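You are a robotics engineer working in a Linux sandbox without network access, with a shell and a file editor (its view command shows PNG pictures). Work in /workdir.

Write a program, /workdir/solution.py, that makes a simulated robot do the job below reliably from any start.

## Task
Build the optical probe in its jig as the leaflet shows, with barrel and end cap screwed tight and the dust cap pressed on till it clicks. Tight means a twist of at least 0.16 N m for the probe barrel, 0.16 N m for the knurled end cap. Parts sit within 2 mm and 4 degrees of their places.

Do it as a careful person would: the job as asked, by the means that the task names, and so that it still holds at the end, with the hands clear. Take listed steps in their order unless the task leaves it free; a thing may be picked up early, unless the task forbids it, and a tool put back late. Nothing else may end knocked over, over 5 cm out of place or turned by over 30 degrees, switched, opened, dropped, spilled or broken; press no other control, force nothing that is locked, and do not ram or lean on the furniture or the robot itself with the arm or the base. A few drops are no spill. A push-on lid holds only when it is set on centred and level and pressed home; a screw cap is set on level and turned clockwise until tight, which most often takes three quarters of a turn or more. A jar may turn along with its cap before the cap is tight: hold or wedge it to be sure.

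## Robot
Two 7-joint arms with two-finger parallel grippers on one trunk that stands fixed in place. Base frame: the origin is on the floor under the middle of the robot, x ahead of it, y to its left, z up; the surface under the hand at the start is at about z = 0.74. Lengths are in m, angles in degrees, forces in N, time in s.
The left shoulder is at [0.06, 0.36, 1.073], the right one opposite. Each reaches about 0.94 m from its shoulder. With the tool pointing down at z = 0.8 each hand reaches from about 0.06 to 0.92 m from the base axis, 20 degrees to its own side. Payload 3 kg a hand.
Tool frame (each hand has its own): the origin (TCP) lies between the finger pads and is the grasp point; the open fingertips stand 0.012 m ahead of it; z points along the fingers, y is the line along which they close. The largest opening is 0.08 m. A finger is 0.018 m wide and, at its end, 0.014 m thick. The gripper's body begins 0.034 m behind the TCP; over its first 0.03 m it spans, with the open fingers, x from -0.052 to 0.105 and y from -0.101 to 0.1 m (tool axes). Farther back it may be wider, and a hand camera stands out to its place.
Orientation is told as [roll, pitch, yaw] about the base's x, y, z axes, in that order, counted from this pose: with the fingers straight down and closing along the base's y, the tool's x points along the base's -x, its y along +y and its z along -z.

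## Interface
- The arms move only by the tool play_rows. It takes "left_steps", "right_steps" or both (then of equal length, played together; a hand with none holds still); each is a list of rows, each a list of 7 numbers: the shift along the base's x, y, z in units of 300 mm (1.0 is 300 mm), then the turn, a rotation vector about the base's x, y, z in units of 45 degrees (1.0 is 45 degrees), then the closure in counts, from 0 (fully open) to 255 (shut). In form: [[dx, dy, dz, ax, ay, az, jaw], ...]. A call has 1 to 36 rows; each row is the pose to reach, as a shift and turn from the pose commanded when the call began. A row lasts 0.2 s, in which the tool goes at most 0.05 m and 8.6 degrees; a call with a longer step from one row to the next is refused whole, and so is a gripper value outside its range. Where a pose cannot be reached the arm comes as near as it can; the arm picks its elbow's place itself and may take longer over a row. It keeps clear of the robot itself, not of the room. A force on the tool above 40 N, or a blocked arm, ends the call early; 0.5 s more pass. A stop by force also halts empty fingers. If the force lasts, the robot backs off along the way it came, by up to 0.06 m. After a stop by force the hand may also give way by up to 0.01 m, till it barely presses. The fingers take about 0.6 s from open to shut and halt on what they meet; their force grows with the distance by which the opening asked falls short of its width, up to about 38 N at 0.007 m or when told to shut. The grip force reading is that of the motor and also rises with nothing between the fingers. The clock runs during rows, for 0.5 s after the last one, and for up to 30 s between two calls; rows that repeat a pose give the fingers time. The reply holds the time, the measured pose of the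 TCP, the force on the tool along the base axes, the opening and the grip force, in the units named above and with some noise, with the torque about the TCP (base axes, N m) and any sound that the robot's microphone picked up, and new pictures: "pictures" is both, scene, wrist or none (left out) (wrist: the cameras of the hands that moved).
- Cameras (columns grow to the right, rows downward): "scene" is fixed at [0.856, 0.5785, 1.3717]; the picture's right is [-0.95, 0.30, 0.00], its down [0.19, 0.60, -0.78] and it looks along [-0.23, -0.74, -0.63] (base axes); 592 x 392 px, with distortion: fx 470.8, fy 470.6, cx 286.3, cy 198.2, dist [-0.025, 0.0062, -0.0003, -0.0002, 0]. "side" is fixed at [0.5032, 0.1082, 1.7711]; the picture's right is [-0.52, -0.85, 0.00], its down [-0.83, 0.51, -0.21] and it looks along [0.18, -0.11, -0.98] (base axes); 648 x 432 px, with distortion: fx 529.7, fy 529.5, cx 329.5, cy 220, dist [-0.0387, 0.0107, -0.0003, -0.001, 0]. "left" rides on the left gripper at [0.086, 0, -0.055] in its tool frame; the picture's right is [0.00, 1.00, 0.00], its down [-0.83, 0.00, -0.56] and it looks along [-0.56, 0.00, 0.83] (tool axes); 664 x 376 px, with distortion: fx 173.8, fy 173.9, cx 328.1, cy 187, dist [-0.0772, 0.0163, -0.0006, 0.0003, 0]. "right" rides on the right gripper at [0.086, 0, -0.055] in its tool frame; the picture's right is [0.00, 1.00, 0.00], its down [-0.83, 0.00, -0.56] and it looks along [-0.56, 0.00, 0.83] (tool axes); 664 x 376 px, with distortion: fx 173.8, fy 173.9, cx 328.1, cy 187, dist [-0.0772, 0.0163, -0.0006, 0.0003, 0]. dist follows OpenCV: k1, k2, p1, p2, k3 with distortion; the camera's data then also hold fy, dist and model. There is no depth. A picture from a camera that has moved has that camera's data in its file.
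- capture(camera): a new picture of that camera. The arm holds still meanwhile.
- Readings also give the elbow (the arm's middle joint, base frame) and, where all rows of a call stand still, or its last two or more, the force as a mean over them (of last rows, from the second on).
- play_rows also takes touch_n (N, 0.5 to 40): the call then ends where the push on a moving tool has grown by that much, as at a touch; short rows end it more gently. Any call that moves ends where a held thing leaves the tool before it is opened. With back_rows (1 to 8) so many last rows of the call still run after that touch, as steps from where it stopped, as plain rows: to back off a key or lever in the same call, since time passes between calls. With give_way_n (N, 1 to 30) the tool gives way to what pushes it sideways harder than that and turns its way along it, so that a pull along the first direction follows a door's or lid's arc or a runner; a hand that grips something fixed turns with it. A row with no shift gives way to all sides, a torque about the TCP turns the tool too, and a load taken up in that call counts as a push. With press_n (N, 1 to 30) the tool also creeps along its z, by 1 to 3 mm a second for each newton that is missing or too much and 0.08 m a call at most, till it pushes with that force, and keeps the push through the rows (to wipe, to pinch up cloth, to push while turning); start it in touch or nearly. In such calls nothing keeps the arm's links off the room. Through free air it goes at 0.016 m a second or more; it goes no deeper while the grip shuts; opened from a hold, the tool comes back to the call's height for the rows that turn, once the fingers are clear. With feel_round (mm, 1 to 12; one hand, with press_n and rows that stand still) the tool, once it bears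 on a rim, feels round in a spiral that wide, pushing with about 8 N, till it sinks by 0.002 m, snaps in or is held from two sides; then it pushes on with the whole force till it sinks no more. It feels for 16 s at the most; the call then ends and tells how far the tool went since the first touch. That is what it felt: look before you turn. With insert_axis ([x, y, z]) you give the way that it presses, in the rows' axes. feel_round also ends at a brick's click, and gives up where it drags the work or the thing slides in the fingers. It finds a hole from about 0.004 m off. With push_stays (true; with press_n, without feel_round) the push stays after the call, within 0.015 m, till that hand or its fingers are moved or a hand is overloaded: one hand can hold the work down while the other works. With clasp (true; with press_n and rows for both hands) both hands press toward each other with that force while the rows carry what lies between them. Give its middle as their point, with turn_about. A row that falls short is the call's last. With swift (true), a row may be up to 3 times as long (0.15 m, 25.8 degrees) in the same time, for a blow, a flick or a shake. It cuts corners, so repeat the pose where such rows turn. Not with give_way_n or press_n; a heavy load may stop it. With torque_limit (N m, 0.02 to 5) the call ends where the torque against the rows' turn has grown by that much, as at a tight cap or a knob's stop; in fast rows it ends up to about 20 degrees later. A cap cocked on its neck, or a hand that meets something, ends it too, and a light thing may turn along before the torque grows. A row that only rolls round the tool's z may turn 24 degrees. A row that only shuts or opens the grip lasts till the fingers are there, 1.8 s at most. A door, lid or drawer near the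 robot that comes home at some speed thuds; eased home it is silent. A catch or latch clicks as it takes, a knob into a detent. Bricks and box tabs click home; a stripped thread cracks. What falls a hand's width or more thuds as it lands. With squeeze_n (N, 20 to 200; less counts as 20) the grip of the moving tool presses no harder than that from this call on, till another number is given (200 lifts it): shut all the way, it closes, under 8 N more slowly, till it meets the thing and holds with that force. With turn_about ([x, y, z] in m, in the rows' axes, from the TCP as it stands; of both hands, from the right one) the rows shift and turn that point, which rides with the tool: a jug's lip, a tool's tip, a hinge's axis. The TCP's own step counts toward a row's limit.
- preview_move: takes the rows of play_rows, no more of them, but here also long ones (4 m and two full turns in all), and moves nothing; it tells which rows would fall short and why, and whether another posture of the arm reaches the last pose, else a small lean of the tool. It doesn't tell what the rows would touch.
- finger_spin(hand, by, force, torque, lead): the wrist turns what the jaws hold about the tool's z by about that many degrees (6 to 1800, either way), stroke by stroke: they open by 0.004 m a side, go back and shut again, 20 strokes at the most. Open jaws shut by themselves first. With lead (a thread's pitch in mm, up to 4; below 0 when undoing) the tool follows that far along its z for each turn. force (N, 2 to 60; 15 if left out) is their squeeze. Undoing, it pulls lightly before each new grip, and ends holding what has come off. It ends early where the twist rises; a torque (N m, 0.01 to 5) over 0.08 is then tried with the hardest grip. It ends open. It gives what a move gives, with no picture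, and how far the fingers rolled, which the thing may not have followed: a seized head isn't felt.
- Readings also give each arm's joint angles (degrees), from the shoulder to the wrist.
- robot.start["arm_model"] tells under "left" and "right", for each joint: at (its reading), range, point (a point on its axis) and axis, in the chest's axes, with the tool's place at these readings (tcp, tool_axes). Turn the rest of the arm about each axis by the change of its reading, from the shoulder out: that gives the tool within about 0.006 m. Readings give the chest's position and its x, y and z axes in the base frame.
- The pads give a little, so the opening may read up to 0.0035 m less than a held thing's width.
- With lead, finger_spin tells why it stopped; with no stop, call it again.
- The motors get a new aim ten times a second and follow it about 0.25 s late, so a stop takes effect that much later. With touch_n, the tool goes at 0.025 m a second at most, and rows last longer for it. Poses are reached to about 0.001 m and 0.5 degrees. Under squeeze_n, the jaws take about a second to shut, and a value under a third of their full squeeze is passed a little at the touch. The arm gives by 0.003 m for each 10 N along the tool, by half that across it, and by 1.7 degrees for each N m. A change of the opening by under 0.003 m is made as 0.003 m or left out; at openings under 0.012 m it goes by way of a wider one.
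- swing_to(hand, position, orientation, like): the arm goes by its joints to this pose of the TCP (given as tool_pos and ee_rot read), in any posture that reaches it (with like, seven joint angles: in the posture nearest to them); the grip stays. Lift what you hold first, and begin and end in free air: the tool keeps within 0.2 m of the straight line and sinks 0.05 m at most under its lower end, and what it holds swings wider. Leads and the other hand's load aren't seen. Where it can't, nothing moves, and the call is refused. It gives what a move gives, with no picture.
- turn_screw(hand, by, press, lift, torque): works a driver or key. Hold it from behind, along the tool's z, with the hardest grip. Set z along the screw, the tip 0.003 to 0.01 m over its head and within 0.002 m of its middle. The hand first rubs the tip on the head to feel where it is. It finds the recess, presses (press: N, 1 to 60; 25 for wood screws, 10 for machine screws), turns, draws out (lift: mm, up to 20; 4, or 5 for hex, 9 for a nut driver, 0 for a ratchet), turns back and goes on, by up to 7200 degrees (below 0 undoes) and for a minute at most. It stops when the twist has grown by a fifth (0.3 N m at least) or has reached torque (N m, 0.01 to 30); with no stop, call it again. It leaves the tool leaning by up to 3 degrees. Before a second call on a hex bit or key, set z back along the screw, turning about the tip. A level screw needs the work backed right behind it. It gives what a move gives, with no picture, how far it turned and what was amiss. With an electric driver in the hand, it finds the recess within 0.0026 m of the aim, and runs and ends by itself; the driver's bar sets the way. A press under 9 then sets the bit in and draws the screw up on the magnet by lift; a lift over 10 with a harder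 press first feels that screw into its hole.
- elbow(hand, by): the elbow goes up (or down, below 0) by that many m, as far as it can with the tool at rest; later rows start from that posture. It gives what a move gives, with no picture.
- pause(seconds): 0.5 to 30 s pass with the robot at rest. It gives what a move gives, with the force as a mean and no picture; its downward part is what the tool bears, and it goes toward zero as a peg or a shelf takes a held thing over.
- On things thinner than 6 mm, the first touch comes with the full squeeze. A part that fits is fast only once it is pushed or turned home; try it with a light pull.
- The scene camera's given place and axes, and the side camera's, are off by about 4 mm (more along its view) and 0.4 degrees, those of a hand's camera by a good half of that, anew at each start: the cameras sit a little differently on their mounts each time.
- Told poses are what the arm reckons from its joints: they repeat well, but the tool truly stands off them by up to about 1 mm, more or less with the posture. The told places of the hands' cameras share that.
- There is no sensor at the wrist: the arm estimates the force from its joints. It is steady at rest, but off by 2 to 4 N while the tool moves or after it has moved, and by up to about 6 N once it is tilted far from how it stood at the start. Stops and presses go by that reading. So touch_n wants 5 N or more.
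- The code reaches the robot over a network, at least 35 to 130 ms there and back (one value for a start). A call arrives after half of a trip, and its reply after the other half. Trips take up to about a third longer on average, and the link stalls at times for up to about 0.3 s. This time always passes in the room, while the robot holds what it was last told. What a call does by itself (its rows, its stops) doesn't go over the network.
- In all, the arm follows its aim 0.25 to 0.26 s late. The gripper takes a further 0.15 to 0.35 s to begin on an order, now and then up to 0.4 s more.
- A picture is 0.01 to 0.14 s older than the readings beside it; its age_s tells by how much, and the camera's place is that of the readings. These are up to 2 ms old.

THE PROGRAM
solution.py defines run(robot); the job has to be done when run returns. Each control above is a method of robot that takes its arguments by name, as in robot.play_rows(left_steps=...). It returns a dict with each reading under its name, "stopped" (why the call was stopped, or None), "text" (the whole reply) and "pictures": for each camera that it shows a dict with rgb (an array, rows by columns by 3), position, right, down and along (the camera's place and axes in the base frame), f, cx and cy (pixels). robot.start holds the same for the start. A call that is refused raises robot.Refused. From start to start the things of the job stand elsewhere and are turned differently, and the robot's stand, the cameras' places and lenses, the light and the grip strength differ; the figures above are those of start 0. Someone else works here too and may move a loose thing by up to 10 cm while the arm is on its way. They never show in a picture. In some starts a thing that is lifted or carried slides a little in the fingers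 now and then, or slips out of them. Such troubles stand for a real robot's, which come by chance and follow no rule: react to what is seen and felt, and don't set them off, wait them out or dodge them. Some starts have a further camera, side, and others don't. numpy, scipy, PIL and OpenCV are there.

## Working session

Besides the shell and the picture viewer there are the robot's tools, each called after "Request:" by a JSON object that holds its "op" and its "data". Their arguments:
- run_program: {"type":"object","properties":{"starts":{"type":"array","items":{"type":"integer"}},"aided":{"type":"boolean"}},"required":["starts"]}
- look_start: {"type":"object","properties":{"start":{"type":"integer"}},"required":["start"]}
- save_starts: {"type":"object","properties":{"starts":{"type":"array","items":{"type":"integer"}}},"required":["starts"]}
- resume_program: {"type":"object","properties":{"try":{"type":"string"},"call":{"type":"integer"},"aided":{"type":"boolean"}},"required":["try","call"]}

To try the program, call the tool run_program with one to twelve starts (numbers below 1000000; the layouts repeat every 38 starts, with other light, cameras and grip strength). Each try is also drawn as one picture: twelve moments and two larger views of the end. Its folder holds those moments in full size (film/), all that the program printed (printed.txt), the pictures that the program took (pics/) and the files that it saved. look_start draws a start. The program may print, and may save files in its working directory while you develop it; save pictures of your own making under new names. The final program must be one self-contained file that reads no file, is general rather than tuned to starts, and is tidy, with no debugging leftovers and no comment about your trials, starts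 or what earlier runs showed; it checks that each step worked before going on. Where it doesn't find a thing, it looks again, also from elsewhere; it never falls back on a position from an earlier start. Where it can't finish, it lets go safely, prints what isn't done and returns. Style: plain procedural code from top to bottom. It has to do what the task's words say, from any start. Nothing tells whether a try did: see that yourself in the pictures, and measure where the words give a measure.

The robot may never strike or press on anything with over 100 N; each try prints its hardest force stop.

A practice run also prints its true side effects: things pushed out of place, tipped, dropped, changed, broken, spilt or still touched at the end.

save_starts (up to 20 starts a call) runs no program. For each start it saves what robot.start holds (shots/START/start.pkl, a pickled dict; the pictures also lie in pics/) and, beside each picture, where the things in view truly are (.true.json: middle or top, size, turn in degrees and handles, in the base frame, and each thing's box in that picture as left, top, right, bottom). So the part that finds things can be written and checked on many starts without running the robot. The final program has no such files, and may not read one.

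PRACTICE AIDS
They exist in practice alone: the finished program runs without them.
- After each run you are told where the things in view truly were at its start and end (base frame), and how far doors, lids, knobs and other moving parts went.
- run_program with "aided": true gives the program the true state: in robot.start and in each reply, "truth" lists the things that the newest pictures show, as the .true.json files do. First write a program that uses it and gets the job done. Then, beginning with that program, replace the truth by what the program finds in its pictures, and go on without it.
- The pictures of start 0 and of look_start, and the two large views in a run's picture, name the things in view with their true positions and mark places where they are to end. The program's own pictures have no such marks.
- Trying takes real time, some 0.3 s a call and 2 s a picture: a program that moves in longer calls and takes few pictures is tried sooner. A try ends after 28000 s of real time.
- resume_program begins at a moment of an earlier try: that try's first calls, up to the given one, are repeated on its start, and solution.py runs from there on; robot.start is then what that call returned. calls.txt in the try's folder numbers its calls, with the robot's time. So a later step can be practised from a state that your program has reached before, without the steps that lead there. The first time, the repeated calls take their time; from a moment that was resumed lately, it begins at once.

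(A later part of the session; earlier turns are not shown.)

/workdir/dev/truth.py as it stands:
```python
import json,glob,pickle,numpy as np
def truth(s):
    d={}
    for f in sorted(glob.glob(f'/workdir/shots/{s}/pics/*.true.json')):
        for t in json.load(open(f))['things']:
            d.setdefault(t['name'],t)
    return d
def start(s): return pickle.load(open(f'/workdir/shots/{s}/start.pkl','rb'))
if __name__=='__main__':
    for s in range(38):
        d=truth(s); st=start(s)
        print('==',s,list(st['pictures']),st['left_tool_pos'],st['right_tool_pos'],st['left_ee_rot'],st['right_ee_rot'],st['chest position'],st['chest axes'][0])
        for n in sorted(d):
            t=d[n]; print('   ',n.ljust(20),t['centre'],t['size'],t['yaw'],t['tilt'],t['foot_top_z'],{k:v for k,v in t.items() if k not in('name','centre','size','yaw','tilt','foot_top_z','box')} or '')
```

View /workdir/view/m_side0.png

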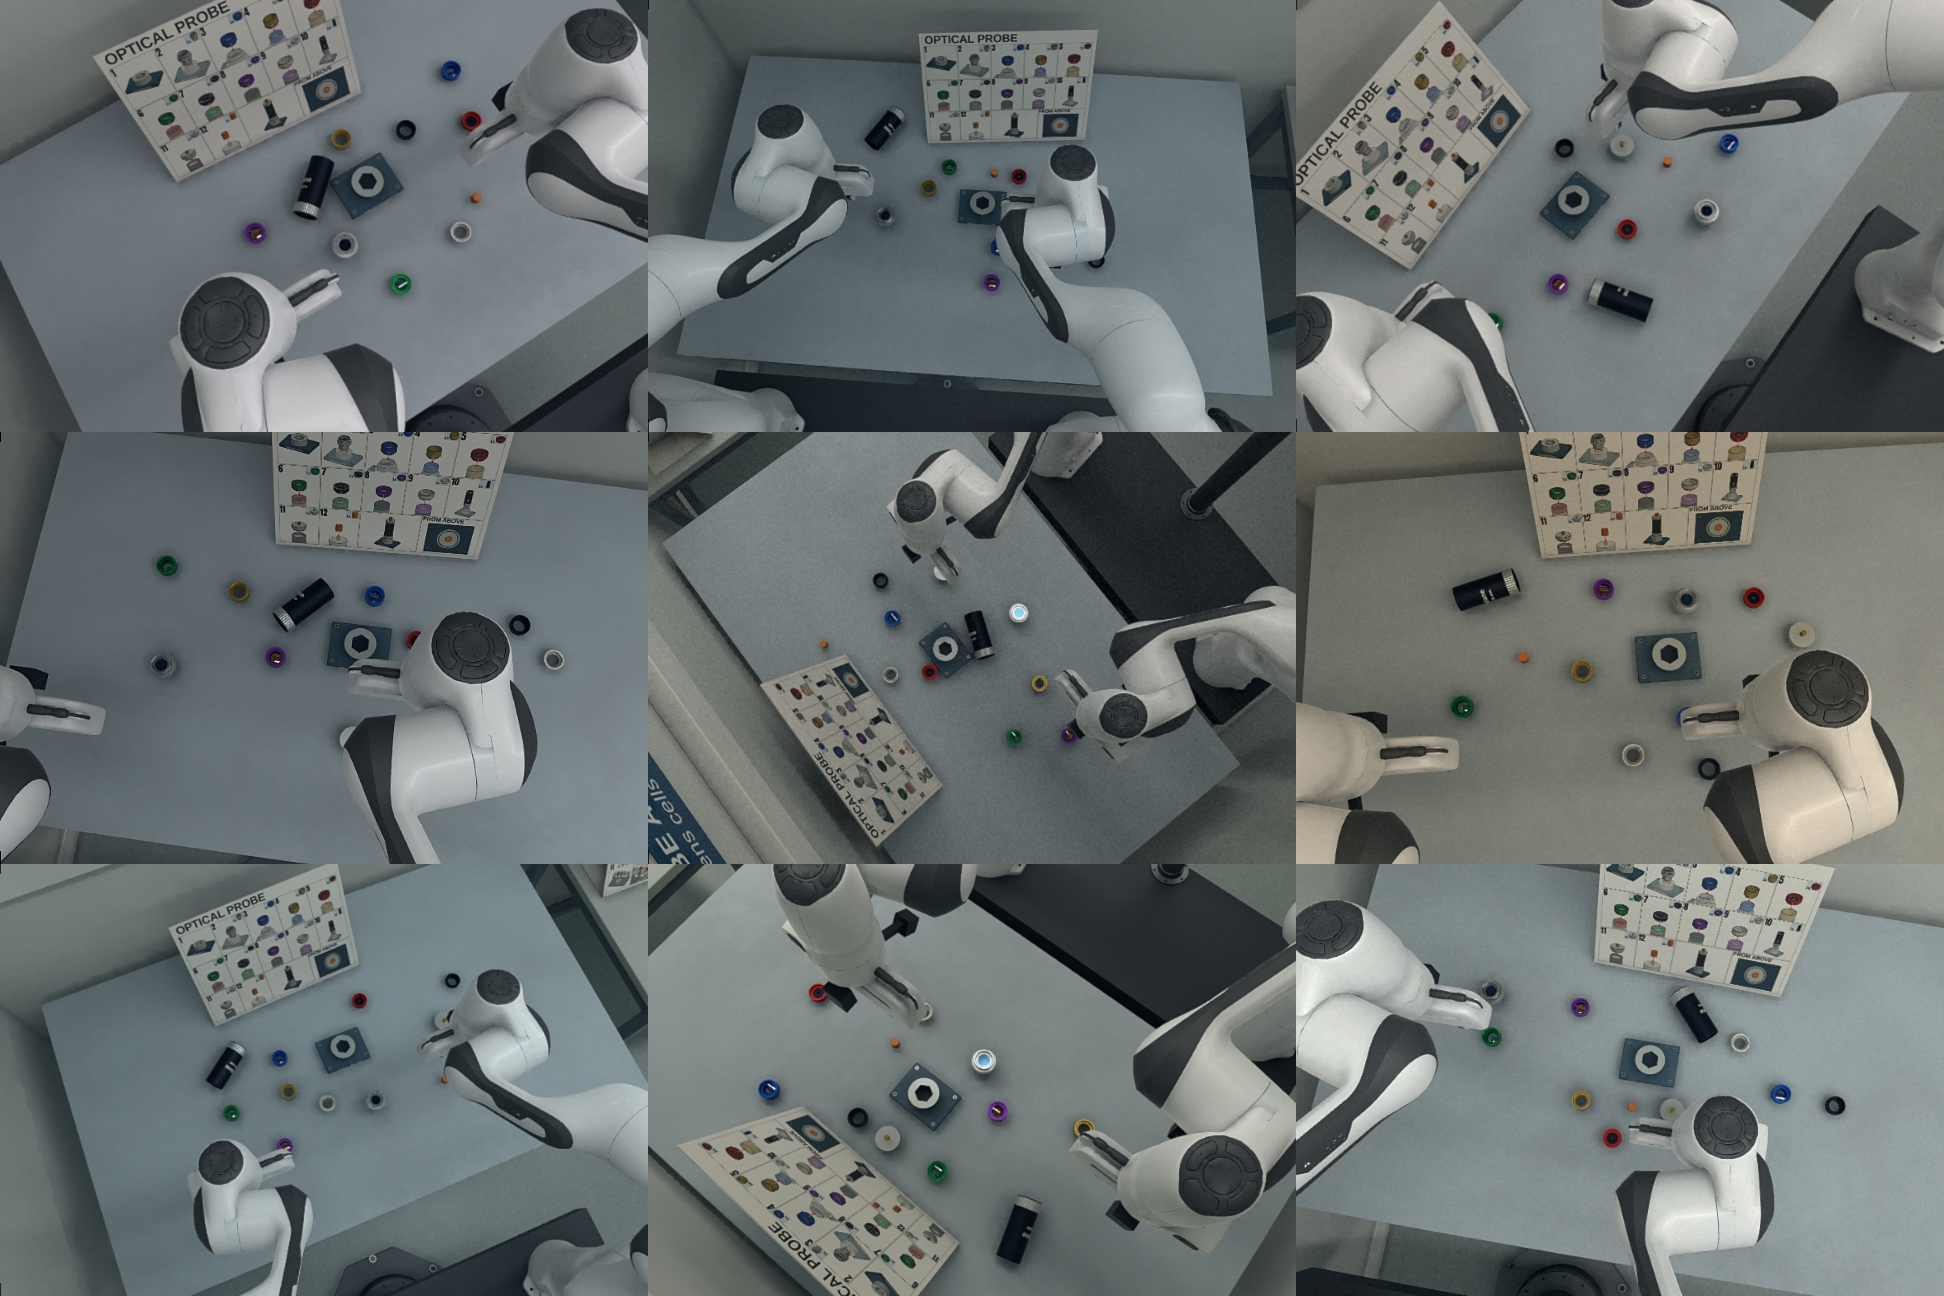

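View /workdir/view/m_scene0.png

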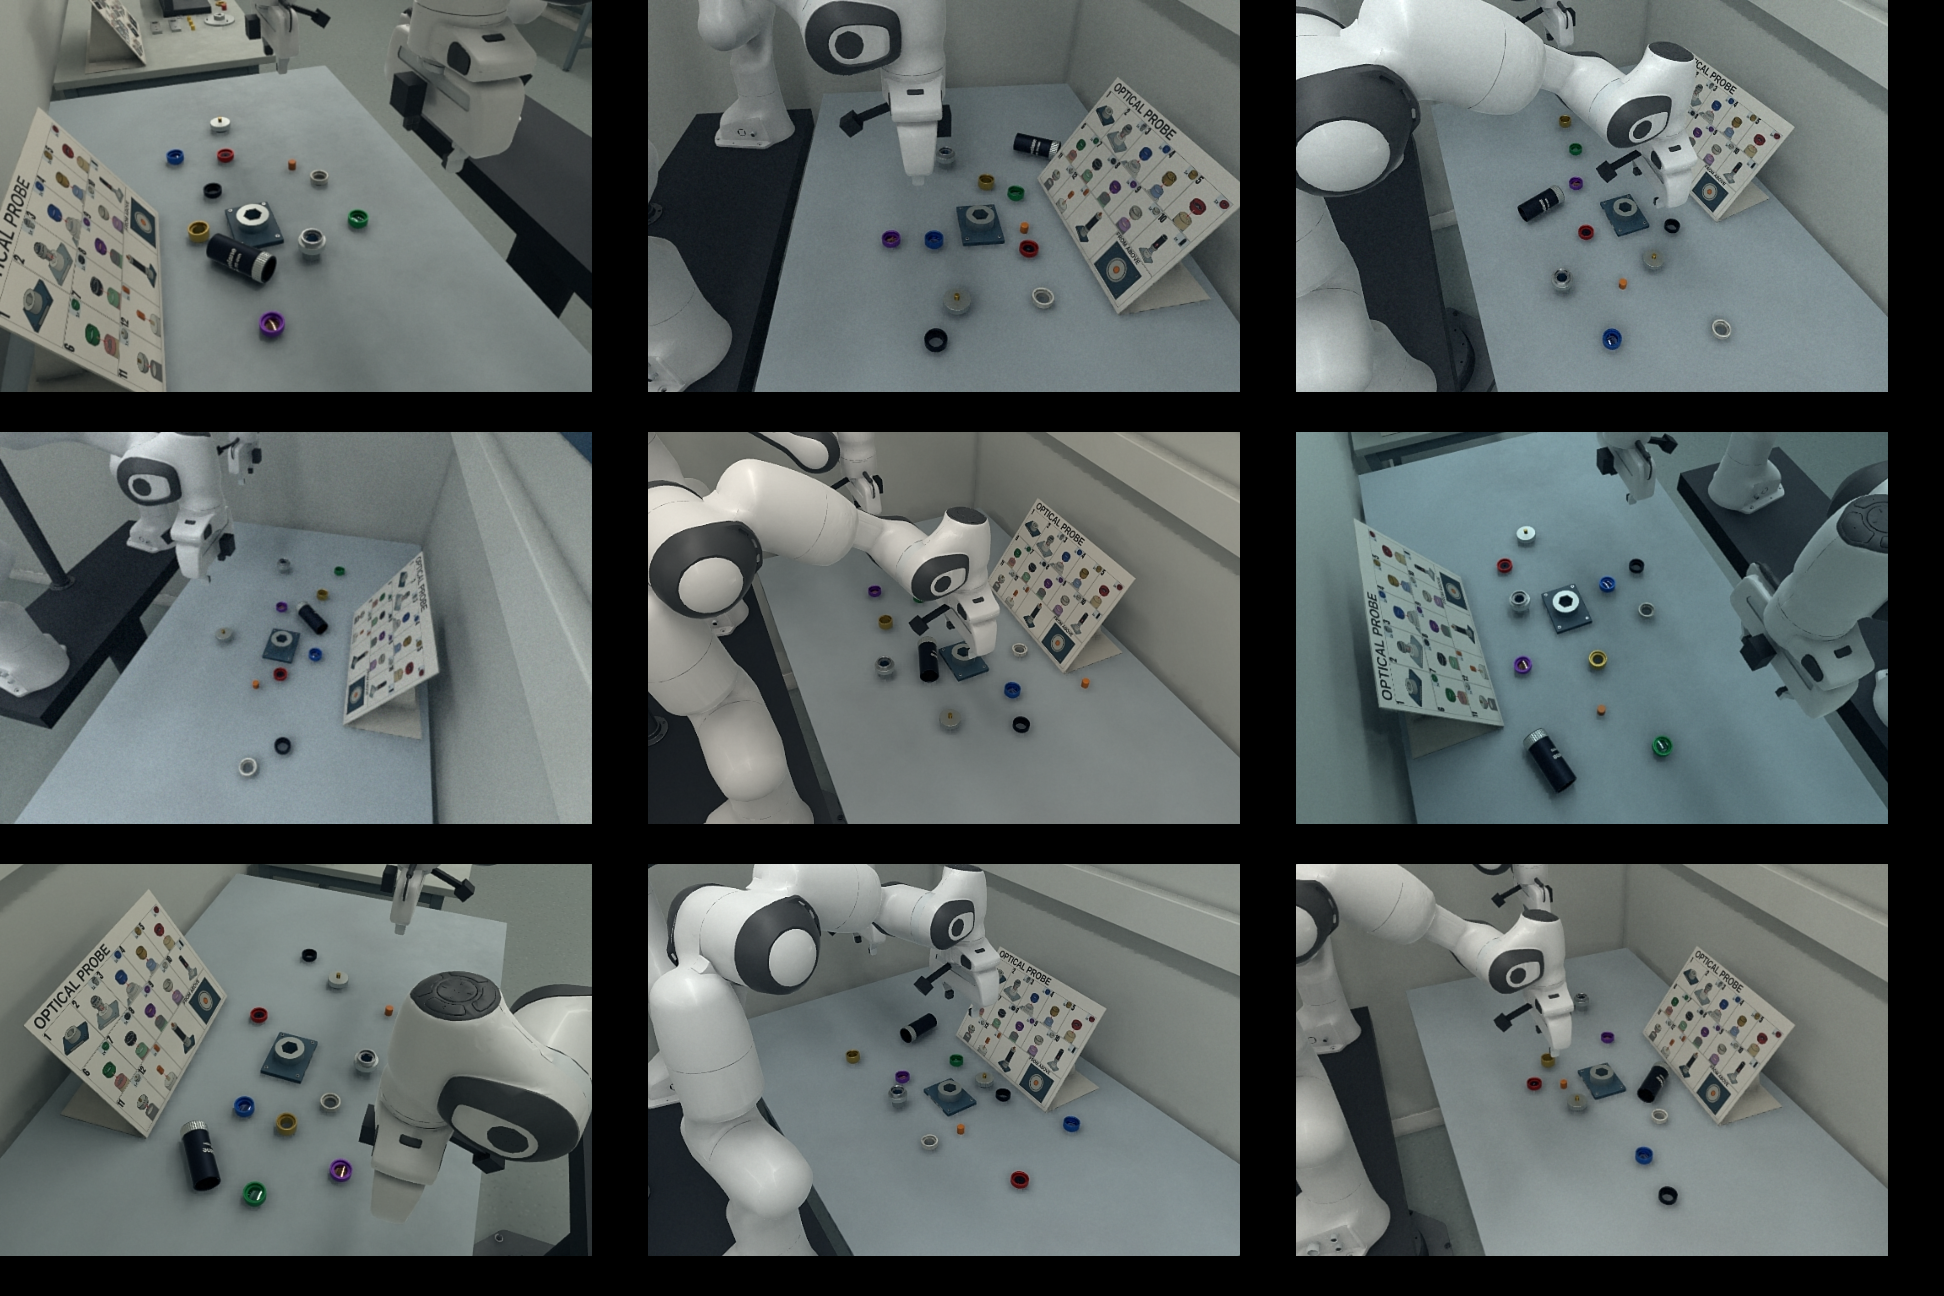

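```bash
cd /workdir; cat > dev/leaf.py <<'E'
import sys; sys.path.insert(0,'/workdir/dev')
from truth import *
import cv2
for s in range(38):
    d=truth(s); st=start(s)
    print(s,list(st['pictures']),d.get('probe leaflet',{}).get('centre'),d.get('probe leaflet',{}).get('yaw'), d['probe barrel']['tilt'], len(d), [k for k in d if d[k]['tilt']!=0 and k!='probe barrel'], st['pictures']['left']['f'],st['pictures']['scene']['f'],st['chest position'], st['pictures']['left']['rgb'].shape)
names=set()
for s in range(38): names|=set(truth(s))
print(names)
for n in sorted(names):
    a=np.array([truth(s)[n]['centre'] for s in range(38) if n in truth(s)])
    print(n,len(a),a.min(0),a.max(0), set(tuple(truth(s)[n]['size']) for s in range(38) if n in truth(s)))
E
python3 dev/leaf.py
python3 -c "
from PIL import Image
im=Image.open('shots/1/pics/000_scene.png').crop((380,60,592,330)); im.resize((im.width*5,im.height*5),Image.LANCZOS).save('view/a.png')"
```

```text
0 ['scene', 'right', 'left', 'side'] None None 91 11 [] 173.8 470.8 [-0.0001, 0.0001, 1.0731] (376, 664, 3)
1 ['scene', 'right', 'left', 'side'] None None 91 11 [] 173.8 446.5 [0.0001, 0.0002, 1.073] (376, 664, 3)
2 ['scene', 'right', 'left', 'side'] [0.949, 0.01, 0.873] -84.0 91 12 [] 173.8 415.0 [0.0, 0.0001, 1.0729] (376, 664, 3)
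3 ['scene', 'right', 'left', 'side'] None None 91 11 [] 173.8 339.2 [-0.0001, -0.0001, 1.0729] (376, 664, 3)
4 ['scene', 'right', 'left', 'side'] None None 91 11 [] 173.8 525.5 [0.0, 0.0002, 1.073] (376, 664, 3)
5 ['scene', 'right', 'left', 'side'] None None 91 11 [] 173.8 422.0 [-0.0001, -0.0002, 1.073] (376, 664, 3)
6 ['scene', 'right', 'left', 'side'] None None 91 11 [] 173.8 485.7 [0.0, 0.0001, 1.0732] (376, 664, 3)
7 ['scene', 'right', 'left', 'side'] [0.882, -0.077, 0.873] -91.0 91 12 [] 173.8 525.5 [0.0001, -0.0001, 1.0731] (376, 664, 3)
8 ['scene', 'right', 'left', 'side'] None None 91 11 [] 173.8 525.5 [-0.0001, 0.0, 1.073] (376, 664, 3)
9 ['scene', 'right', 'left', 'side'] None None 91 11 [] 173.8 525.5 [0.0001, -0.0001, 1.0729] (376, 664, 3)
10 ['scene', 'right', 'left', 'side'] None None 91 11 [] 173.8 525.5 [0.0001, 0.0, 1.073] (376, 664, 3)
11 ['scene', 'right', 'left', 'side'] [0.961, -0.116, 0.873] -89.0 91 12 [] 173.8 510.9 [0.0, -0.0001, 1.073] (376, 664, 3)
12 ['scene', 'right', 'left', 'side'] None None 91 11 [] 173.8 517.2 [0.0001, 0.0, 1.0728] (376, 664, 3)
13 ['scene', 'right', 'left', 'side'] None None 91 11 [] 173.8 525.5 [0.0, 0.0001, 1.0729] (376, 664, 3)
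14 ['scene', 'right', 'left', 'side'] None None 91 11 [] 173.8 440.1 [-0.0001, -0.0, 1.0729] (376, 664, 3)
15 ['scene', 'right', 'left', 'side'] None None 91 11 [] 173.8 401.1 [-0.0002, -0.0001, 1.0731] (376, 664, 3)
16 ['scene', 'right', 'left', 'side'] None None 91 11 [] 173.8 440.8 [-0.0001, 0.0002, 1.073] (376, 664, 3)
17 ['scene', 'right', 'left', 'side'] None None 91 11 [] 173.8 371.3 [0.0001, -0.0, 1.073] (376, 664, 3)
18 ['scene', 'right', 'left', 'side'] None None 91 11 [] 173.8 525.5 [-0.0001, -0.0002, 1.0731] (376, 664, 3)
19 ['scene', 'right', 'left', 'side'] None None 91 11 [] 173.8 525.5 [0.0, 0.0002, 1.0732] (376, 664, 3)
20 ['scene', 'right', 'left', 'side'] [0.893, -0.108, 0.873] -85.0 91 12 [] 173.8 501.5 [0.0, 0.0001, 1.073] (376, 664, 3)
21 ['scene', 'right', 'left', 'side'] None None 91 11 [] 173.8 382.2 [-0.0, -0.0002, 1.0731] (376, 664, 3)
22 ['scene', 'right', 'left', 'side'] None None 91 11 [] 173.8 401.7 [-0.0, 0.0002, 1.0729] (376, 664, 3)
23 ['scene', 'right', 'left', 'side'] None None 91 11 [] 173.8 447.2 [-0.0001, -0.0, 1.073] (376, 664, 3)
24 ['scene', 'right', 'left', 'side'] None None 91 11 [] 173.8 462.5 [-0.0001, -0.0002, 1.073] (376, 664, 3)
25 ['scene', 'right', 'left', 'side'] None None 91 11 [] 173.8 370.8 [0.0, 0.0001, 1.073] (376, 664, 3)
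26 ['scene', 'right', 'left', 'side'] None None 91 11 [] 173.8 525.5 [-0.0, -0.0001, 1.0731] (376, 664, 3)
27 ['scene', 'right', 'left', 'side'] [0.953, -0.14, 0.873] -92.0 91 12 [] 173.8 465.0 [0.0, -0.0001, 1.0731] (376, 664, 3)
28 ['scene', 'right', 'left', 'side'] None None 91 11 [] 173.8 525.5 [0.0001, -0.0, 1.073] (376, 664, 3)
29 ['scene', 'right', 'left', 'side'] [0.973, -0.1, 0.873] -90.0 91 12 [] 173.8 525.5 [0.0002, -0.0001, 1.0731] (376, 664, 3)
30 ['scene', 'right', 'left', 'side'] None None 91 11 [] 173.8 452.8 [0.0, 0.0002, 1.0729] (376, 664, 3)
31 ['scene', 'right', 'left', 'side'] [0.997, -0.107, 0.873] -92.0 91 12 [] 173.8 525.5 [-0.0002, -0.0001, 1.073] (376, 664, 3)
32 ['scene', 'right', 'left', 'side'] None None 91 11 [] 173.8 492.9 [0.0002, 0.0, 1.0729] (376, 664, 3)
33 ['scene', 'right', 'left', 'side'] None None 91 11 [] 173.8 443.7 [0.0001, -0.0001, 1.0729] (376, 664, 3)
34 ['scene', 'right', 'left', 'side'] None None 91 11 [] 173.8 496.1 [-0.0, -0.0001, 1.0731] (376, 664, 3)
35 ['scene', 'right', 'left', 'side'] [0.907, -0.141, 0.873] -93.0 91 12 [] 173.8 525.5 [0.0, 0.0, 1.073] (376, 664, 3)
36 ['scene', 'right', 'left', 'side'] None None 91 11 [] 173.8 394.1 [0.0001, 0.0001, 1.073] (376, 664, 3)
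37 ['scene', 'right', 'left', 'side'] [0.956, -0.26, 0.873] -90.0 91 12 [] 173.8 482.4 [-0.0001, 0.0, 1.073] (376, 664, 3)
{'spacer tube', 'probe leaflet', 'green lens cell', 'blue lens cell', 'red aperture stop', 'pressure ring', 'purple filter cell', 'black baffle ring', 'knurled end cap', 'dust cap', 'probe barrel', 'probe nose'}
black baffle ring 38 [ 0.384 -0.553  0.749] [ 0.886 -0.131  0.749] {(0.04, 0.04, 0.018)}
blue lens cell 38 [ 0.428 -0.503  0.751] [0.827 0.108 0.751] {(0.04, 0.04, 0.022)}
dust cap 38 [ 0.443 -0.444  0.75 ] [0.855 0.127 0.75 ] {(0.018, 0.018, 0.02)}
green lens cell 38 [ 0.368 -0.214  0.75 ] [0.836 0.311 0.75 ] {(0.04, 0.04, 0.021)}
knurled end cap 38 [ 0.416 -0.577  0.757] [0.86  0.062 0.757] {(0.051, 0.051, 0.034)}
pressure ring 38 [ 0.41  -0.58   0.749] [0.894 0.057 0.749] {(0.04, 0.04, 0.018)}
probe barrel 38 [ 0.397 -0.229  0.765] [0.863 0.307 0.765] {(0.052, 0.052, 0.119)}
probe leaflet 9 [ 0.882 -0.26   0.873] [0.997 0.01  0.873] {(0.42, 0.193, 0.265)}
probe nose 38 [ 0.4   -0.363  0.764] [0.845 0.273 0.764] {(0.05, 0.05, 0.049)}
purple filter cell 38 [ 0.413 -0.201  0.749] [0.855 0.359 0.749] {(0.04, 0.04, 0.019)}
red aperture stop 38 [ 0.416 -0.479  0.749] [ 0.869 -0.08   0.749] {(0.04, 0.04, 0.018)}
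spacer tube 38 [ 0.469 -0.288  0.753] [0.836 0.326 0.753] {(0.04, 0.04, 0.026)}
```

View /workdir/view/a.png

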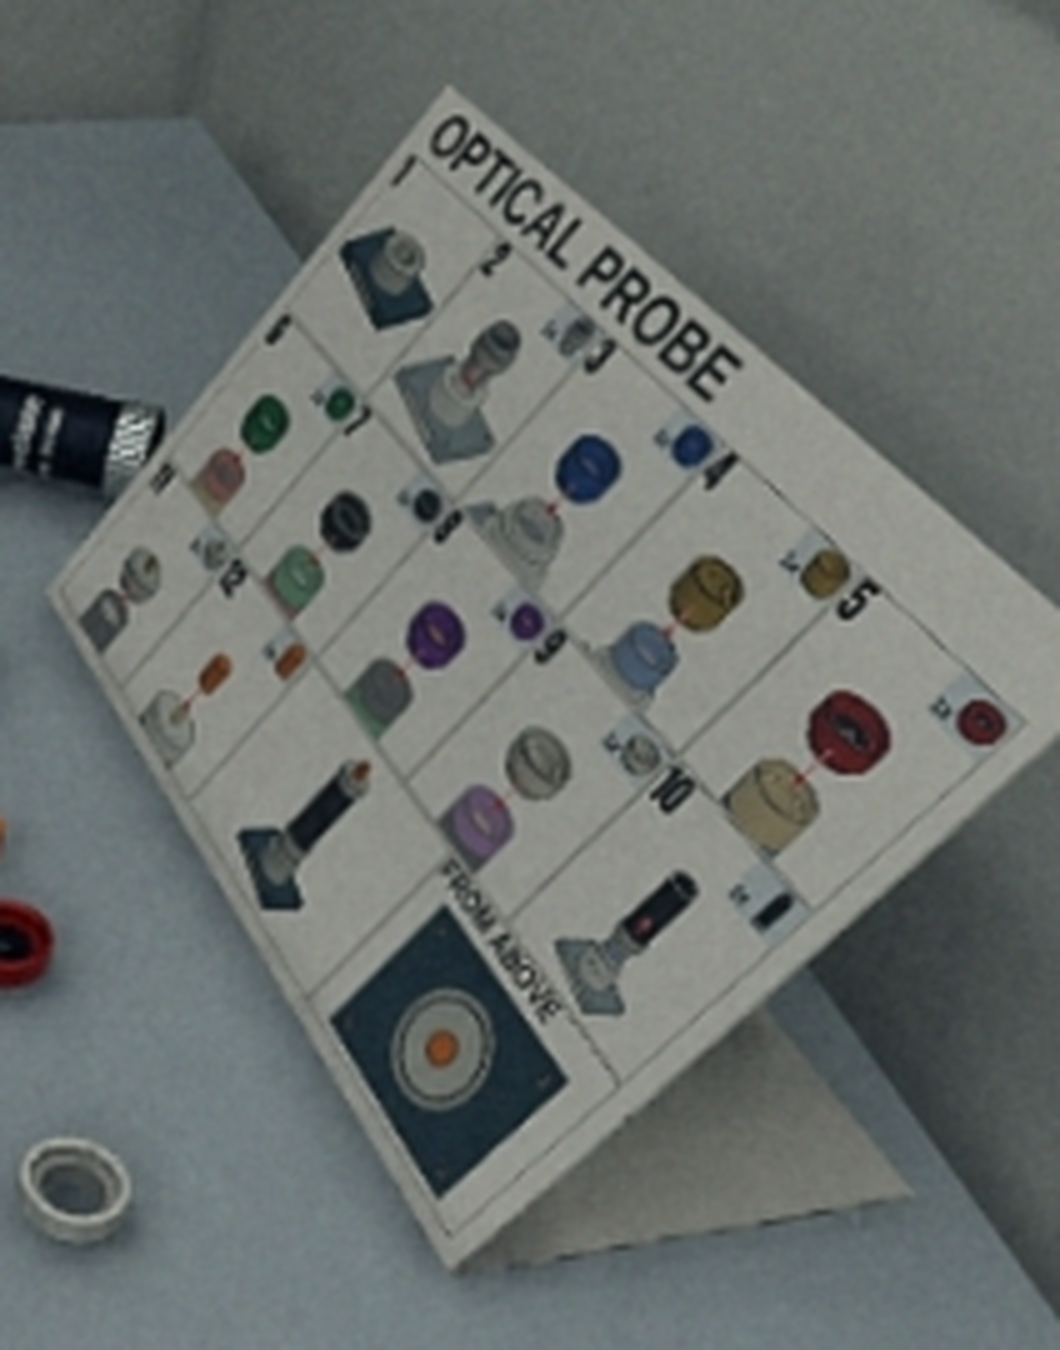

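```bash
cd /workdir; cat > dev/lib0.py <<'E'
import numpy as np, cv2, pickle, time
from scipy.spatial.transform import Rotation as Rot
R0=np.diag([-1.,1.,-1.])
S={}
def rot_of(rpy): return Rot.from_euler('xyz',rpy,degrees=True).as_matrix()@R0
def rpy_of(R): return Rot.from_matrix(R@R0.T).as_euler('xyz',degrees=True)
def pose(h):
    r=S['r']; return np.array(r[h+'_tool_pos']),rot_of(r[h+'_ee_rot'])
def note(r):
    S['r']={**S.get('r',{}),**r}; return r
def brief(h,tag=''):
    r=S['r']; print(tag,'t',r['t'],r[h+'_tool_pos'],r[h+'_ee_rot'],'F',r[h+'_contact_force'],'M',r[h+'_moment'],'o',r[h+'_opening'],r[h+'_gripper_force'],'stop',r['stopped'])
def move(robot,h,p,R=None,jaw=None,step=0.04,dstep=8.0,**kw):
    p0,Ra=pose(h)
    if R is None: R=Ra
    if jaw is None: jaw=S.get('jaw'+h,0)
    S['jaw'+h]=jaw
    d=np.array(p)-p0; rv=Rot.from_matrix(R@Ra.T).as_rotvec(degrees=True)
    n=int(max(1,np.ceil(np.linalg.norm(d)/step),np.ceil(np.linalg.norm(rv)/dstep)))
    k=min(n,36)
    rows=[list(d*i/n/0.3)+list(rv*i/n/45)+[jaw] for i in range(1,k+1)]
    r=note(robot.play_rows(**{h+'_steps':[[float(x) for x in q] for q in rows]},**kw))
    if k<n and not r['stopped']: return move(robot,h,p,R,jaw,step,dstep,**kw)
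    return r
def snap(robot,cam,name):
    r=robot.capture(camera=cam); p=r['pictures'][cam]
    pickle.dump(p,open(name+'.pkl','wb'))
    cv2.imwrite(name+'.png',p['rgb'][:,:,::-1]); return p
E
cat dev/lib0.py > solution.py; cat >> solution.py <<'E'
def run(robot):
    note(robot.start)
    print(robot.start['truth'])
    T={t['name']:t for t in robot.start['truth']} if isinstance(robot.start['truth'],list) else None
    r=move(robot,'left',[0.45,0.45,1.05]); print(r['text']); print(r.keys())
    h='right'
    yaw=6
    Rl=Rot.from_euler('z',yaw,degrees=True).as_matrix()
    c=np.array([0.949,0.01,0.873])+Rl@np.array([-0.03,0,0])
    up=Rl@np.array([np.sin(np.radians(27)),0,np.cos(np.radians(27))]); nrm=Rl@np.array([-np.cos(np.radians(27)),0,np.sin(np.radians(27))]); rt=Rl@np.array([0,-1,0])
    R=rot_of([0,-45,yaw])
    move(robot,h,[0.7,-0.05,1.0],R); brief(h)
    for j,v in enumerate([0.08,0.0,-0.06]):
        for i,u in enumerate([0.13,0.0,-0.13]):
            cam=c+up*v+rt*u+nrm*0.125
            p=cam-R@np.array([0.086,0,-0.055])
            p[2]=max(p[2],0.81)
            move(robot,h,p,R,touch_n=None) if False else move(robot,h,p,R); brief(h)
            snap(robot,h,f'leaf{j}{i}')
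    move(robot,h,[0.65,-0.05,0.95],rot_of([0,0,0]))
    snap(robot,'side','side'); snap(robot,'scene','scene')
    for n,xy,top in [('nose',[0.435,-0.245],0.789),('blue',[0.488,-0.407],0.762),('red',[0.541,-0.124],0.76),('dust',[0.566,-0.293],0.775),('cap',[0.662,-0.26],0.775),('press',[0.715,-0.47],0.76),('black',[0.757,-0.183],0.76),('jig',[0.68,-0.09],0.79),('purple',[0.579,0.049],0.76),('barrel',[0.461,0.0],0.792)]:
        p,_=pose(h)
        move(robot,h,[xy[0],xy[1],0.86],rot_of([0,0,0])); brief(h,n)
        snap(robot,h,n+'_a')
        move(robot,h,[xy[0]+0.03,xy[1],0.81 if n not in('jig','nose','barrel') else 0.82],rot_of([0,0,0])); brief(h,n)
        snap(robot,h,n+'_b')
        move(robot,h,[xy[0],xy[1],0.86],rot_of([0,0,0]))
E
```

```text
(no output)
```

Request:
{"op": "run_program", "data": {"starts": [2], "aided": true}}

```text
start 2: the program ran to its end; ended at 73 s after 73 calls; force stops 0; side effects: none; picture: runs/003_start2/film.png
truly, at the start (base frame, m): probe nose middle [0.435, -0.245, 0.764], turned -156.0 degrees; blue lens cell middle [0.488, -0.407, 0.751], turned 138.0 degrees; spacer tube middle [0.644, 0.326, 0.753], turned 101.0 degrees; red aperture stop middle [0.541, -0.124, 0.749], turned 50.0 degrees; green lens cell middle [0.629, 0.187, 0.75], turned 83.0 degrees; black baffle ring middle [0.757, -0.183, 0.749], turned -142.0 degrees; purple filter cell middle [0.579, 0.049, 0.749], turned -103.0 degrees; pressure ring middle [0.715, -0.47, 0.749], turned -19.0 degrees; probe barrel middle [0.461, 0.0, 0.765], turned -162.0 degrees; knurled end cap middle [0.662, -0.26, 0.757], turned 156.0 degrees; dust cap middle [0.566, -0.293, 0.75], turned -170.0 degrees; probe leaflet middle [0.949, 0.01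, 0.873], turned -84.0 degrees
truly, at the end (base frame, m): probe nose middle [0.435, -0.245, 0.764], turned -156.0 degrees; blue lens cell middle [0.488, -0.407, 0.751], turned 138.0 degrees; spacer tube middle [0.644, 0.326, 0.753], turned 101.0 degrees; red aperture stop middle [0.541, -0.124, 0.749], turned 50.0 degrees; green lens cell middle [0.629, 0.187, 0.75], turned 83.0 degrees; black baffle ring middle [0.757, -0.183, 0.749], turned -142.0 degrees; purple filter cell middle [0.579, 0.049, 0.749], turned -103.0 degrees; pressure ring middle [0.715, -0.47, 0.749], turned -19.0 degrees; probe barrel middle [0.461, 0.0, 0.765], turned -162.0 degrees; knurled end cap middle [0.662, -0.26, 0.757], turned 156.0 degrees; dust cap middle [0.566, -0.293, 0.75], turned -170.0 degrees
t 20.6 [0.8742, 0.0601, 0.8988] [0.1, -44.9, 5.8] F [0.4, 0.9, 0.1] M [0.05, 0.04, -0.21] o 0.0799 0.1 stop None
nose t 25.7 [0.4356, -0.2455, 0.8599] [0.1, 0.1, 0.1] F [1.5, 1.4, 1.4] M [-0.08, 0.38, -0.12] o 0.0799 0.1 stop None
nose t 26.9 [0.4654, -0.2443, 0.8199] [-0.1, 0.3, 0.1] F [0.3, 0.3, 1.3] M [0.02, 0.32, -0.01] o 0.0799 0.0 stop None
blue t 29.8 [0.4884, -0.4071, 0.8597] [-0.1, 0.3, 0.1] F [1.5, 1.0, 0.3] M [-0.01, 0.36, -0.13] o 0.0799 0.2 stop None
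blue t 30.9 [0.5182, -0.4066, 0.8098] [0.0, -0.1, 0.0] F [1.0, 0.6, 1.4] M [0.06, 0.32, -0.06] o 0.0799 0.1 stop None
red t 35.2 [0.5413, -0.1249, 0.8611] [-0.3, 0.0, 0.3] F [-0.4, -0.3, 0.0] M [-0.01, -0.04, -0.16] o 0.0799 0.1 stop None
red t 37.1 [0.5707, -0.1234, 0.8099] [-0.1, 0.4, -0.2] F [-0.1, -0.2, 0.0] M [-0.05, 0.21, -0.24] o 0.0799 0.1 stop None
dust t 40.9 [0.5668, -0.2918, 0.8593] [0.1, 0.3, -0.1] F [1.0, 0.7, 0.7] M [-0.05, 0.35, -0.08] o 0.0799 0.1 stop None
dust t 42.8 [0.5952, -0.2932, 0.8108] [-0.1, -0.2, -0.1] F [0.5, -0.3, 0.7] M [0.06, 0.16, -0.19] o 0.0799 0.0 stop None
cap t 45.4 [0.6622, -0.2592, 0.8601] [0.1, 0.3, -0.1] F [0.2, 0.2, 0.5] M [-0.18, 0.17, -0.16] o 0.0799 0.0 stop None
cap t 46.6 [0.6921, -0.2606, 0.8106] [-0.1, 0.1, 0.4] F [0.3, -0.1, 0.2] M [-0.06, 0.11, -0.18] o 0.0799 0.1 stop None
press t 50.4 [0.7153, -0.4699, 0.8605] [0.1, 0.0, 0.0] F [0.2, 0.5, 0.4] M [-0.06, 0.33, -0.11] o 0.0799 0.2 stop None
press t 51.6 [0.7447, -0.4691, 0.8105] [-0.1, 0.0, -0.1] F [0.3, 1.9, 1.0] M [-0.09, 0.24, 0.04] o 0.0799 0.0 stop None
black t 56.0 [0.7568, -0.1842, 0.8606] [0.3, -0.1, 0.3] F [-0.5, 1.6, -0.2] M [-0.22, 0.13, -0.14] o 0.0799 0.0 stop None
black t 58.0 [0.7877, -0.1821, 0.8111] [-0.1, -0.1, -0.2] F [-0.5, 0.1, 0.7] M [-0.23, 0.18, -0.19] o 0.0799 0.0 stop None
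jig t 60.4 [0.6805, -0.0911, 0.8609] [-0.3, 0.2, 0.1] F [0.2, 0.1, 0.0] M [0.07, 0.21, -0.13] o 0.0799 0.2 stop None
jig t 61.8 [0.7098, -0.0891, 0.8203] [0.3, 0.1, 0.2] F [1.2, 0.2, 0.2] M [-0.06, 0.25, -0.25] o 0.0799 0.1 stop None
purple t 66.1 [0.5794, 0.0481, 0.8611] [0.0, 0.0, 0.2] F [0.8, -0.9, 1.0] M [0.12, 0.33, -0.29] o 0.0799 0.1 stop None
purple t 68.1 [0.6082, 0.0496, 0.8103] [0.0, 0.0, 0.2] F [0.4, -0.1, -0.3] M [0.17, 0.29, -0.08] o 0.0799 0.1 stop None
barrel t 70.7 [0.4617, -0.0002, 0.8607] [0.1, 0.0, 0.2] F [-0.1, 1.6, 0.6] M [-0.14, 0.26, -0.2] o 0.0799 0.0 stop None
barrel t 71.9 [0.4907, 0.0002, 0.8211] [0.0, 0.2, 0.2] F [0.2, -0.4, 0.2] M [-0.1, 0.2, -0.17] o 0.0799 0.1 stop None
```

```bash
cd /workdir; ls runs/003_start2 runs/003_start2/* | head -120; head -c 5000 runs/003_start2/printed.txt; head -20 runs/003_start2/calls.txt
```

```text
runs/003_start2/barrel_a.pkl
runs/003_start2/barrel_a.png
runs/003_start2/barrel_b.pkl
runs/003_start2/barrel_b.png
runs/003_start2/black_a.pkl
runs/003_start2/black_a.png
runs/003_start2/black_b.pkl
runs/003_start2/black_b.png
runs/003_start2/blue_a.pkl
runs/003_start2/blue_a.png
runs/003_start2/blue_b.pkl
runs/003_start2/blue_b.png
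runs/003_start2/calls.txt
runs/003_start2/cap_a.pkl
runs/003_start2/cap_a.png
runs/003_start2/cap_b.pkl
runs/003_start2/cap_b.png
runs/003_start2/dust_a.pkl
runs/003_start2/dust_a.png
runs/003_start2/dust_b.pkl
runs/003_start2/dust_b.png
runs/003_start2/film.png
runs/003_start2/jig_a.pkl
runs/003_start2/jig_a.png
runs/003_start2/jig_b.pkl
runs/003_start2/jig_b.png
runs/003_start2/leaf00.pkl
runs/003_start2/leaf00.png
runs/003_start2/leaf01.pkl
runs/003_start2/leaf01.png
runs/003_start2/leaf02.pkl
runs/003_start2/leaf02.png
runs/003_start2/leaf10.pkl
runs/003_start2/leaf10.png
runs/003_start2/leaf11.pkl
runs/003_start2/leaf11.png
runs/003_start2/leaf12.pkl
runs/003_start2/leaf12.png
runs/003_start2/leaf20.pkl
runs/003_start2/leaf20.png
runs/003_start2/leaf21.pkl
runs/003_start2/leaf21.png
runs/003_start2/leaf22.pkl
runs/003_start2/leaf22.png
runs/003_start2/nose_a.pkl
runs/003_start2/nose_a.png
runs/003_start2/nose_b.pkl
runs/003_start2/nose_b.png
runs/003_start2/press_a.pkl
runs/003_start2/press_a.png
runs/003_start2/press_b.pkl
runs/003_start2/press_b.png
runs/003_start2/printed.txt
runs/003_start2/purple_a.pkl
runs/003_start2/purple_a.png
runs/003_start2/purple_b.pkl
runs/003_start2/purple_b.png
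runs/003_start2/red_a.pkl
runs/003_start2/red_a.png
runs/003_start2/red_b.pkl
runs/003_start2/red_b.png
runs/003_start2/scene.pkl
runs/003_start2/scene.png
runs/003_start2/side.pkl
runs/003_start2/side.png
runs/003_start2/solution.py

runs/003_start2:
barrel_a.pkl
barrel_a.png
barrel_b.pkl
barrel_b.png
black_a.pkl
black_a.png
black_b.pkl
black_b.png
blue_a.pkl
blue_a.png
blue_b.pkl
blue_b.png
calls.txt
cap_a.pkl
cap_a.png
cap_b.pkl
cap_b.png
dust_a.pkl
dust_a.png
dust_b.pkl
dust_b.png
film
film.png
jig_a.pkl
jig_a.png
jig_b.pkl
jig_b.png
leaf00.pkl
leaf00.png
leaf01.pkl
leaf01.png
leaf02.pkl
leaf02.png
leaf10.pkl
leaf10.png
leaf11.pkl
leaf11.png
leaf12.pkl
leaf12.png
leaf20.pkl
leaf20.png
leaf21.pkl
leaf21.png
leaf22.pkl
leaf22.png
nose_a.pkl
nose_a.png
nose_b.pkl
nose_b.png
pics
press_a.pkl
press_a.png
[{'name': 'probe nose', 'centre': [0.435, -0.245, 0.764], 'size': [0.05, 0.05, 0.049], 'yaw': -156.0, 'tilt': 0, 'foot_top_z': [0.74, 0.789]}, {'name': 'blue lens cell', 'centre': [0.488, -0.407, 0.751], 'size': [0.04, 0.04, 0.022], 'yaw': 138.0, 'tilt': 0, 'foot_top_z': [0.74, 0.762]}, {'name': 'spacer tube', 'centre': [0.644, 0.326, 0.753], 'size': [0.04, 0.04, 0.026], 'yaw': 101.0, 'tilt': 0, 'foot_top_z': [0.74, 0.766]}, {'name': 'red aperture stop', 'centre': [0.541, -0.124, 0.749], 'size': [0.04, 0.04, 0.018], 'yaw': 50.0, 'tilt': 0, 'foot_top_z': [0.74, 0.758]}, {'name': 'green lens cell', 'centre': [0.629, 0.187, 0.75], 'size': [0.04, 0.04, 0.021], 'yaw': 83.0, 'tilt': 0, 'foot_top_z': [0.74, 0.761]}, {'name': 'black baffle ring', 'centre': [0.757, -0.183, 0.749], 'size': [0.04, 0.04, 0.018], 'yaw': -142.0, 'tilt': 0, 'foot_top_z': [0.74, 0.758]}, {'name': 'purple filter cell', 'centre': [0.579, 0.049, 0.749], 'size': [0.04, 0.04, 0.019], 'yaw': -103.0, 'tilt': 0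, 'foot_top_z': [0.74, 0.759]}, {'name': 'pressure ring', 'centre': [0.715, -0.47, 0.749], 'size': [0.04, 0.04, 0.018], 'yaw': -19.0, 'tilt': 0, 'foot_top_z': [0.74, 0.758]}, {'name': 'probe barrel', 'centre': [0.461, 0.0, 0.765], 'size': [0.052, 0.052, 0.119], 'yaw': -162.0, 'tilt': 91, 'foot_top_z': [0.738, 0.792]}, {'name': 'knurled end cap', 'centre': [0.662, -0.26, 0.757], 'size': [0.051, 0.051, 0.034], 'yaw': 156.0, 'tilt': 0, 'foot_top_z': [0.74, 0.774]}, {'name': 'dust cap', 'centre': [0.566, -0.293, 0.75], 'size': [0.018, 0.018, 0.02], 'yaw': -170.0, 'tilt': 0, 'foot_top_z': [0.74, 0.76]}, {'name': 'probe leaflet', 'centre': [0.949, 0.01, 0.873], 'size': [0.42, 0.193, 0.265], 'yaw': -84.0, 'tilt': 0, 'foot_top_z': [0.74, 1.005]}]
t: 1.9
left_tool_pos: [0.4492, 0.4498, 1.0499]
left_ee_rot: [-0.1, -0.2, -0.1]
left_contact_force: [-1.2, 0.8, 0.9]
left_moment: [0.16, -0.24, 0.03]
left_opening: 0.0799
left_gripper_force: 0.0
left_joint angles: [-3.5, -25.0, -9.1, 147.3, -4.4, 57.3, -9.6]
left_elbow: [-0.0001, 0.369, 1.394]
right_tool_pos: [0.6226, -0.2406, 1.0067]
right_ee_rot: [0.1, 0.1, 0.0]
right_contact_force: [0.4, -0.5, 0.1]
right_moment: [0.13, 0.11, -0.04]
right_opening: 0.0799
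right_gripper_force: 0.0
right_joint angles: [7.3, 8.5, 4.8, 117.5, -0.8, 54.1, 12.5]
right_elbow: [0.1861, -0.3369, 1.3731]
left joints allow a turn about the tool's z of: [240.0, -180.0]
chest position: [0.0002, 0.0, 1.0729]
chest axes: [[1.0, 0.0001, -0.0002], [-0.0001, 1.0, 0.0001], [0.0002, -0.0001, 1.0]]
dict_keys(['stopped', 'text', 't', 'left_tool_pos', 'left_ee_rot', 'left_contact_force', 'left_moment', 'left_opening', 'left_gripper_force', 'left_joint angles', 'left_elbow', 'right_tool_pos', 'right_ee_rot', 'right_contact_force', 'right_moment', 'right_opening', 'right_gripper_force', 'right_joint angles', 'right_elbow', "left joints allow a turn about the tool's z of", 'chest position', 'chest axes', 'truth', 'pictures'])
 t 4.5 [0.7001, -0.0511, 1.0005] [-0.2, -45.0, 6.4] F [-0.2, 2.2, 0.8] M [-0.24, 0.27, -0.24] o 0.0799 0.1 stop None
 t 7.9 [0.9532, -0.1185, 1.0231] [0.0, -45.1, 5.8] F [-1.0, 0.2, -0.6] M [-0.02, 0.0, -0.07] o 0.0799 0.0 stop None
 t 9.1 [0.9507, -0.109, 1.0224] [0.0, -45.1, 5.8] F [0.2, 0.6, -0.7] M [0.14, 0.17, -0.06] o 0.0799 0.0 stop None
 t 10.3 [0.9475, -0.0981, 1.0226] [0.0, -45.1, 5.8] F [0.1, 1.4, -0.1] M [-0.14, 0.25, -0.3] o 0.0799 0.0 stop None
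 t 11.8 [0.9208, -0.1229, 0.9521] [-0.2, -45.5, 6.1] F [-0.1, 0.9, -0.2] M [-0.2, 0.18, -0.2] o 0.0799 0.1 stop None
 t 13.9 [0.9063, 0.0062, 0.951] [-0.1, -44.9, 6.3] F [-1.3, 1.2, -0.2] M [-0.08, 0.1, -0.3] o 0.0799 0.1 stop None
 t 14.9 [0.9063, 0.0061, 0.951] [-0.1, -44.8, 6.2] F [-1.1, 0.8, -0.8] M [-0.05, 0.07, -0.27] o 0.0799 0.0 stop None
 t 17.5 [0.8943, -0.1257, 0.8974] [-0.1, -44.8, 6.2] F [0.5, 0.6, 1.0] M [-0.15, 0.11, -0.19] o 0.0799 0.1 stop None
 t 19.2 [0.8804, 0.0036, 0.8987] [0.2, -45.2, 5.9] F [0.1, 0.6, 0.5] M [-0.18, 0.2, -0.13] o 0.0799 0.0 stop None
 t 20.6 [0.8742, 0.0601, 0.8988] [0.1, -44.9, 5.8] F [0.4, 0.9, 0.1] M [0.05, 0.04, -0.21] o 0.0799 0.1 stop None
nose t 25.7 [0.4356, -0.2455, 0.8599] [0.1, 0.1, 0.1] F [1.5, 1.4, 1.4] M [-0.08, 0.38, -0.12] o 0.0799 0.1 stop None
nose t 26.9 [0.4654, -0.2443, 0.8199] [-0.1, 0.3, 0.1] F [0.3, 0.3, 1.3] M [0.02, 0.32, -0.01] o 0.0799 0.0 stop None
blue t 29.8 [0.4884, -0.4071, 0.8597] [-0.1, 0.3, 0.1] F [1.5, 1.0, 0.3] M [-0.01, 0.36, -0.13] o 0.0799 0.2 stop None
blue t 30.9 [0.5182, -0.4066, 0.8098] [0.0, -0.1, 0.0] F [1.0, 0.6, 1.4] M [0.06, 0.32, -0.06] o 0.0799 0.1 stop None
red t 35.2 [0.5413, -0.1249, 0.8611] [-0.3, 0.0, 0.3] F [-0.4, -0.3, 0.0] M [-0.01, -0.04, -0.16] o 0.0799 0.1 stop None
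red t 37.1 [0.5707, -0.1234, 0.8099] [-0.1, 0.4, -0.2] F [-0.1, -0.2, 0.0] M [-0.05, 0.21, -0.24] o 0.0799 0.1 stop None
dust t 40.9 [0.5668, -0.2918, 0.8593] [0.1, 0.3, -0.1] F [1.0, 0.7, 0.7] M [-0.05, 0.35, -0.08] o 0.0799 0.1 stop None
dust t 42.8 [0.5952, -0.2932, 0.8108] [-0.1, -0.2, -0.1] F [0.5, -0.3, 01 1.9 s play_rows
2 4.5 s play_rows
3 7.9 s play_rows
4 8.0 s capture
5 9.1 s play_rows
6 9.2 s capture
7 10.3 s play_rows
8 10.4 s capture
9 11.8 s play_rows
10 11.9 s capture
11 13.9 s play_rows
12 14.1 s capture
13 14.9 s play_rows
14 15.1 s capture
15 17.5 s play_rows
16 17.6 s capture
17 19.2 s play_rows
18 19.4 s capture
19 20.6 s play_rows
20 20.7 s capture
```

```bash
cd /workdir; cat > dev/mont.py <<'E'
import sys,cv2,numpy as np
def mont(ims,cols,out,labels=None):
    h=max(i.shape[0] for i in ims); w=max(i.shape[1] for i in ims)
    rows=(len(ims)+cols-1)//cols
    W=np.zeros((rows*h,cols*w,3),np.uint8)
    for k,i in enumerate(ims):
        i=i.copy()
        if labels: cv2.putText(i,str(labels[k]),(3,14),0,0.45,(0,255,255),1,cv2.LINE_AA)
        W[k//cols*h:k//cols*h+i.shape[0],k%cols*w:k%cols*w+i.shape[1]]=i
    cv2.imwrite(out,W)
def crop(f,box=None,z=1,gamma=1):
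    i=cv2.imread(f) if isinstance(f,str) else f
    if box: i=i[box[1]:box[3],box[0]:box[2]]
    if gamma!=1: i=(255*(i/255.)**gamma).astype(np.uint8)
    return cv2.resize(i,None,fx=z,fy=z,interpolation=cv2.INTER_CUBIC)
E
python3 -c "
import sys; sys.path.insert(0,'dev')
from mont import *
d='runs/003_start2/'
mont([crop(d+f'leaf{n}.png',(60,0,600,310),1.8,0.8)[::-1,::-1] for n in ['00','11','21','22']],2,'view/a.png')
ns=['nose','blue','red','dust','cap','press','black','jig','purple','barrel']
mont([crop(d+f'{n}_b.png',(228,30,428,230),2.4,0.7) for n in ns],4,'view/b.png',ns)
"
```

```text
(no output)
```

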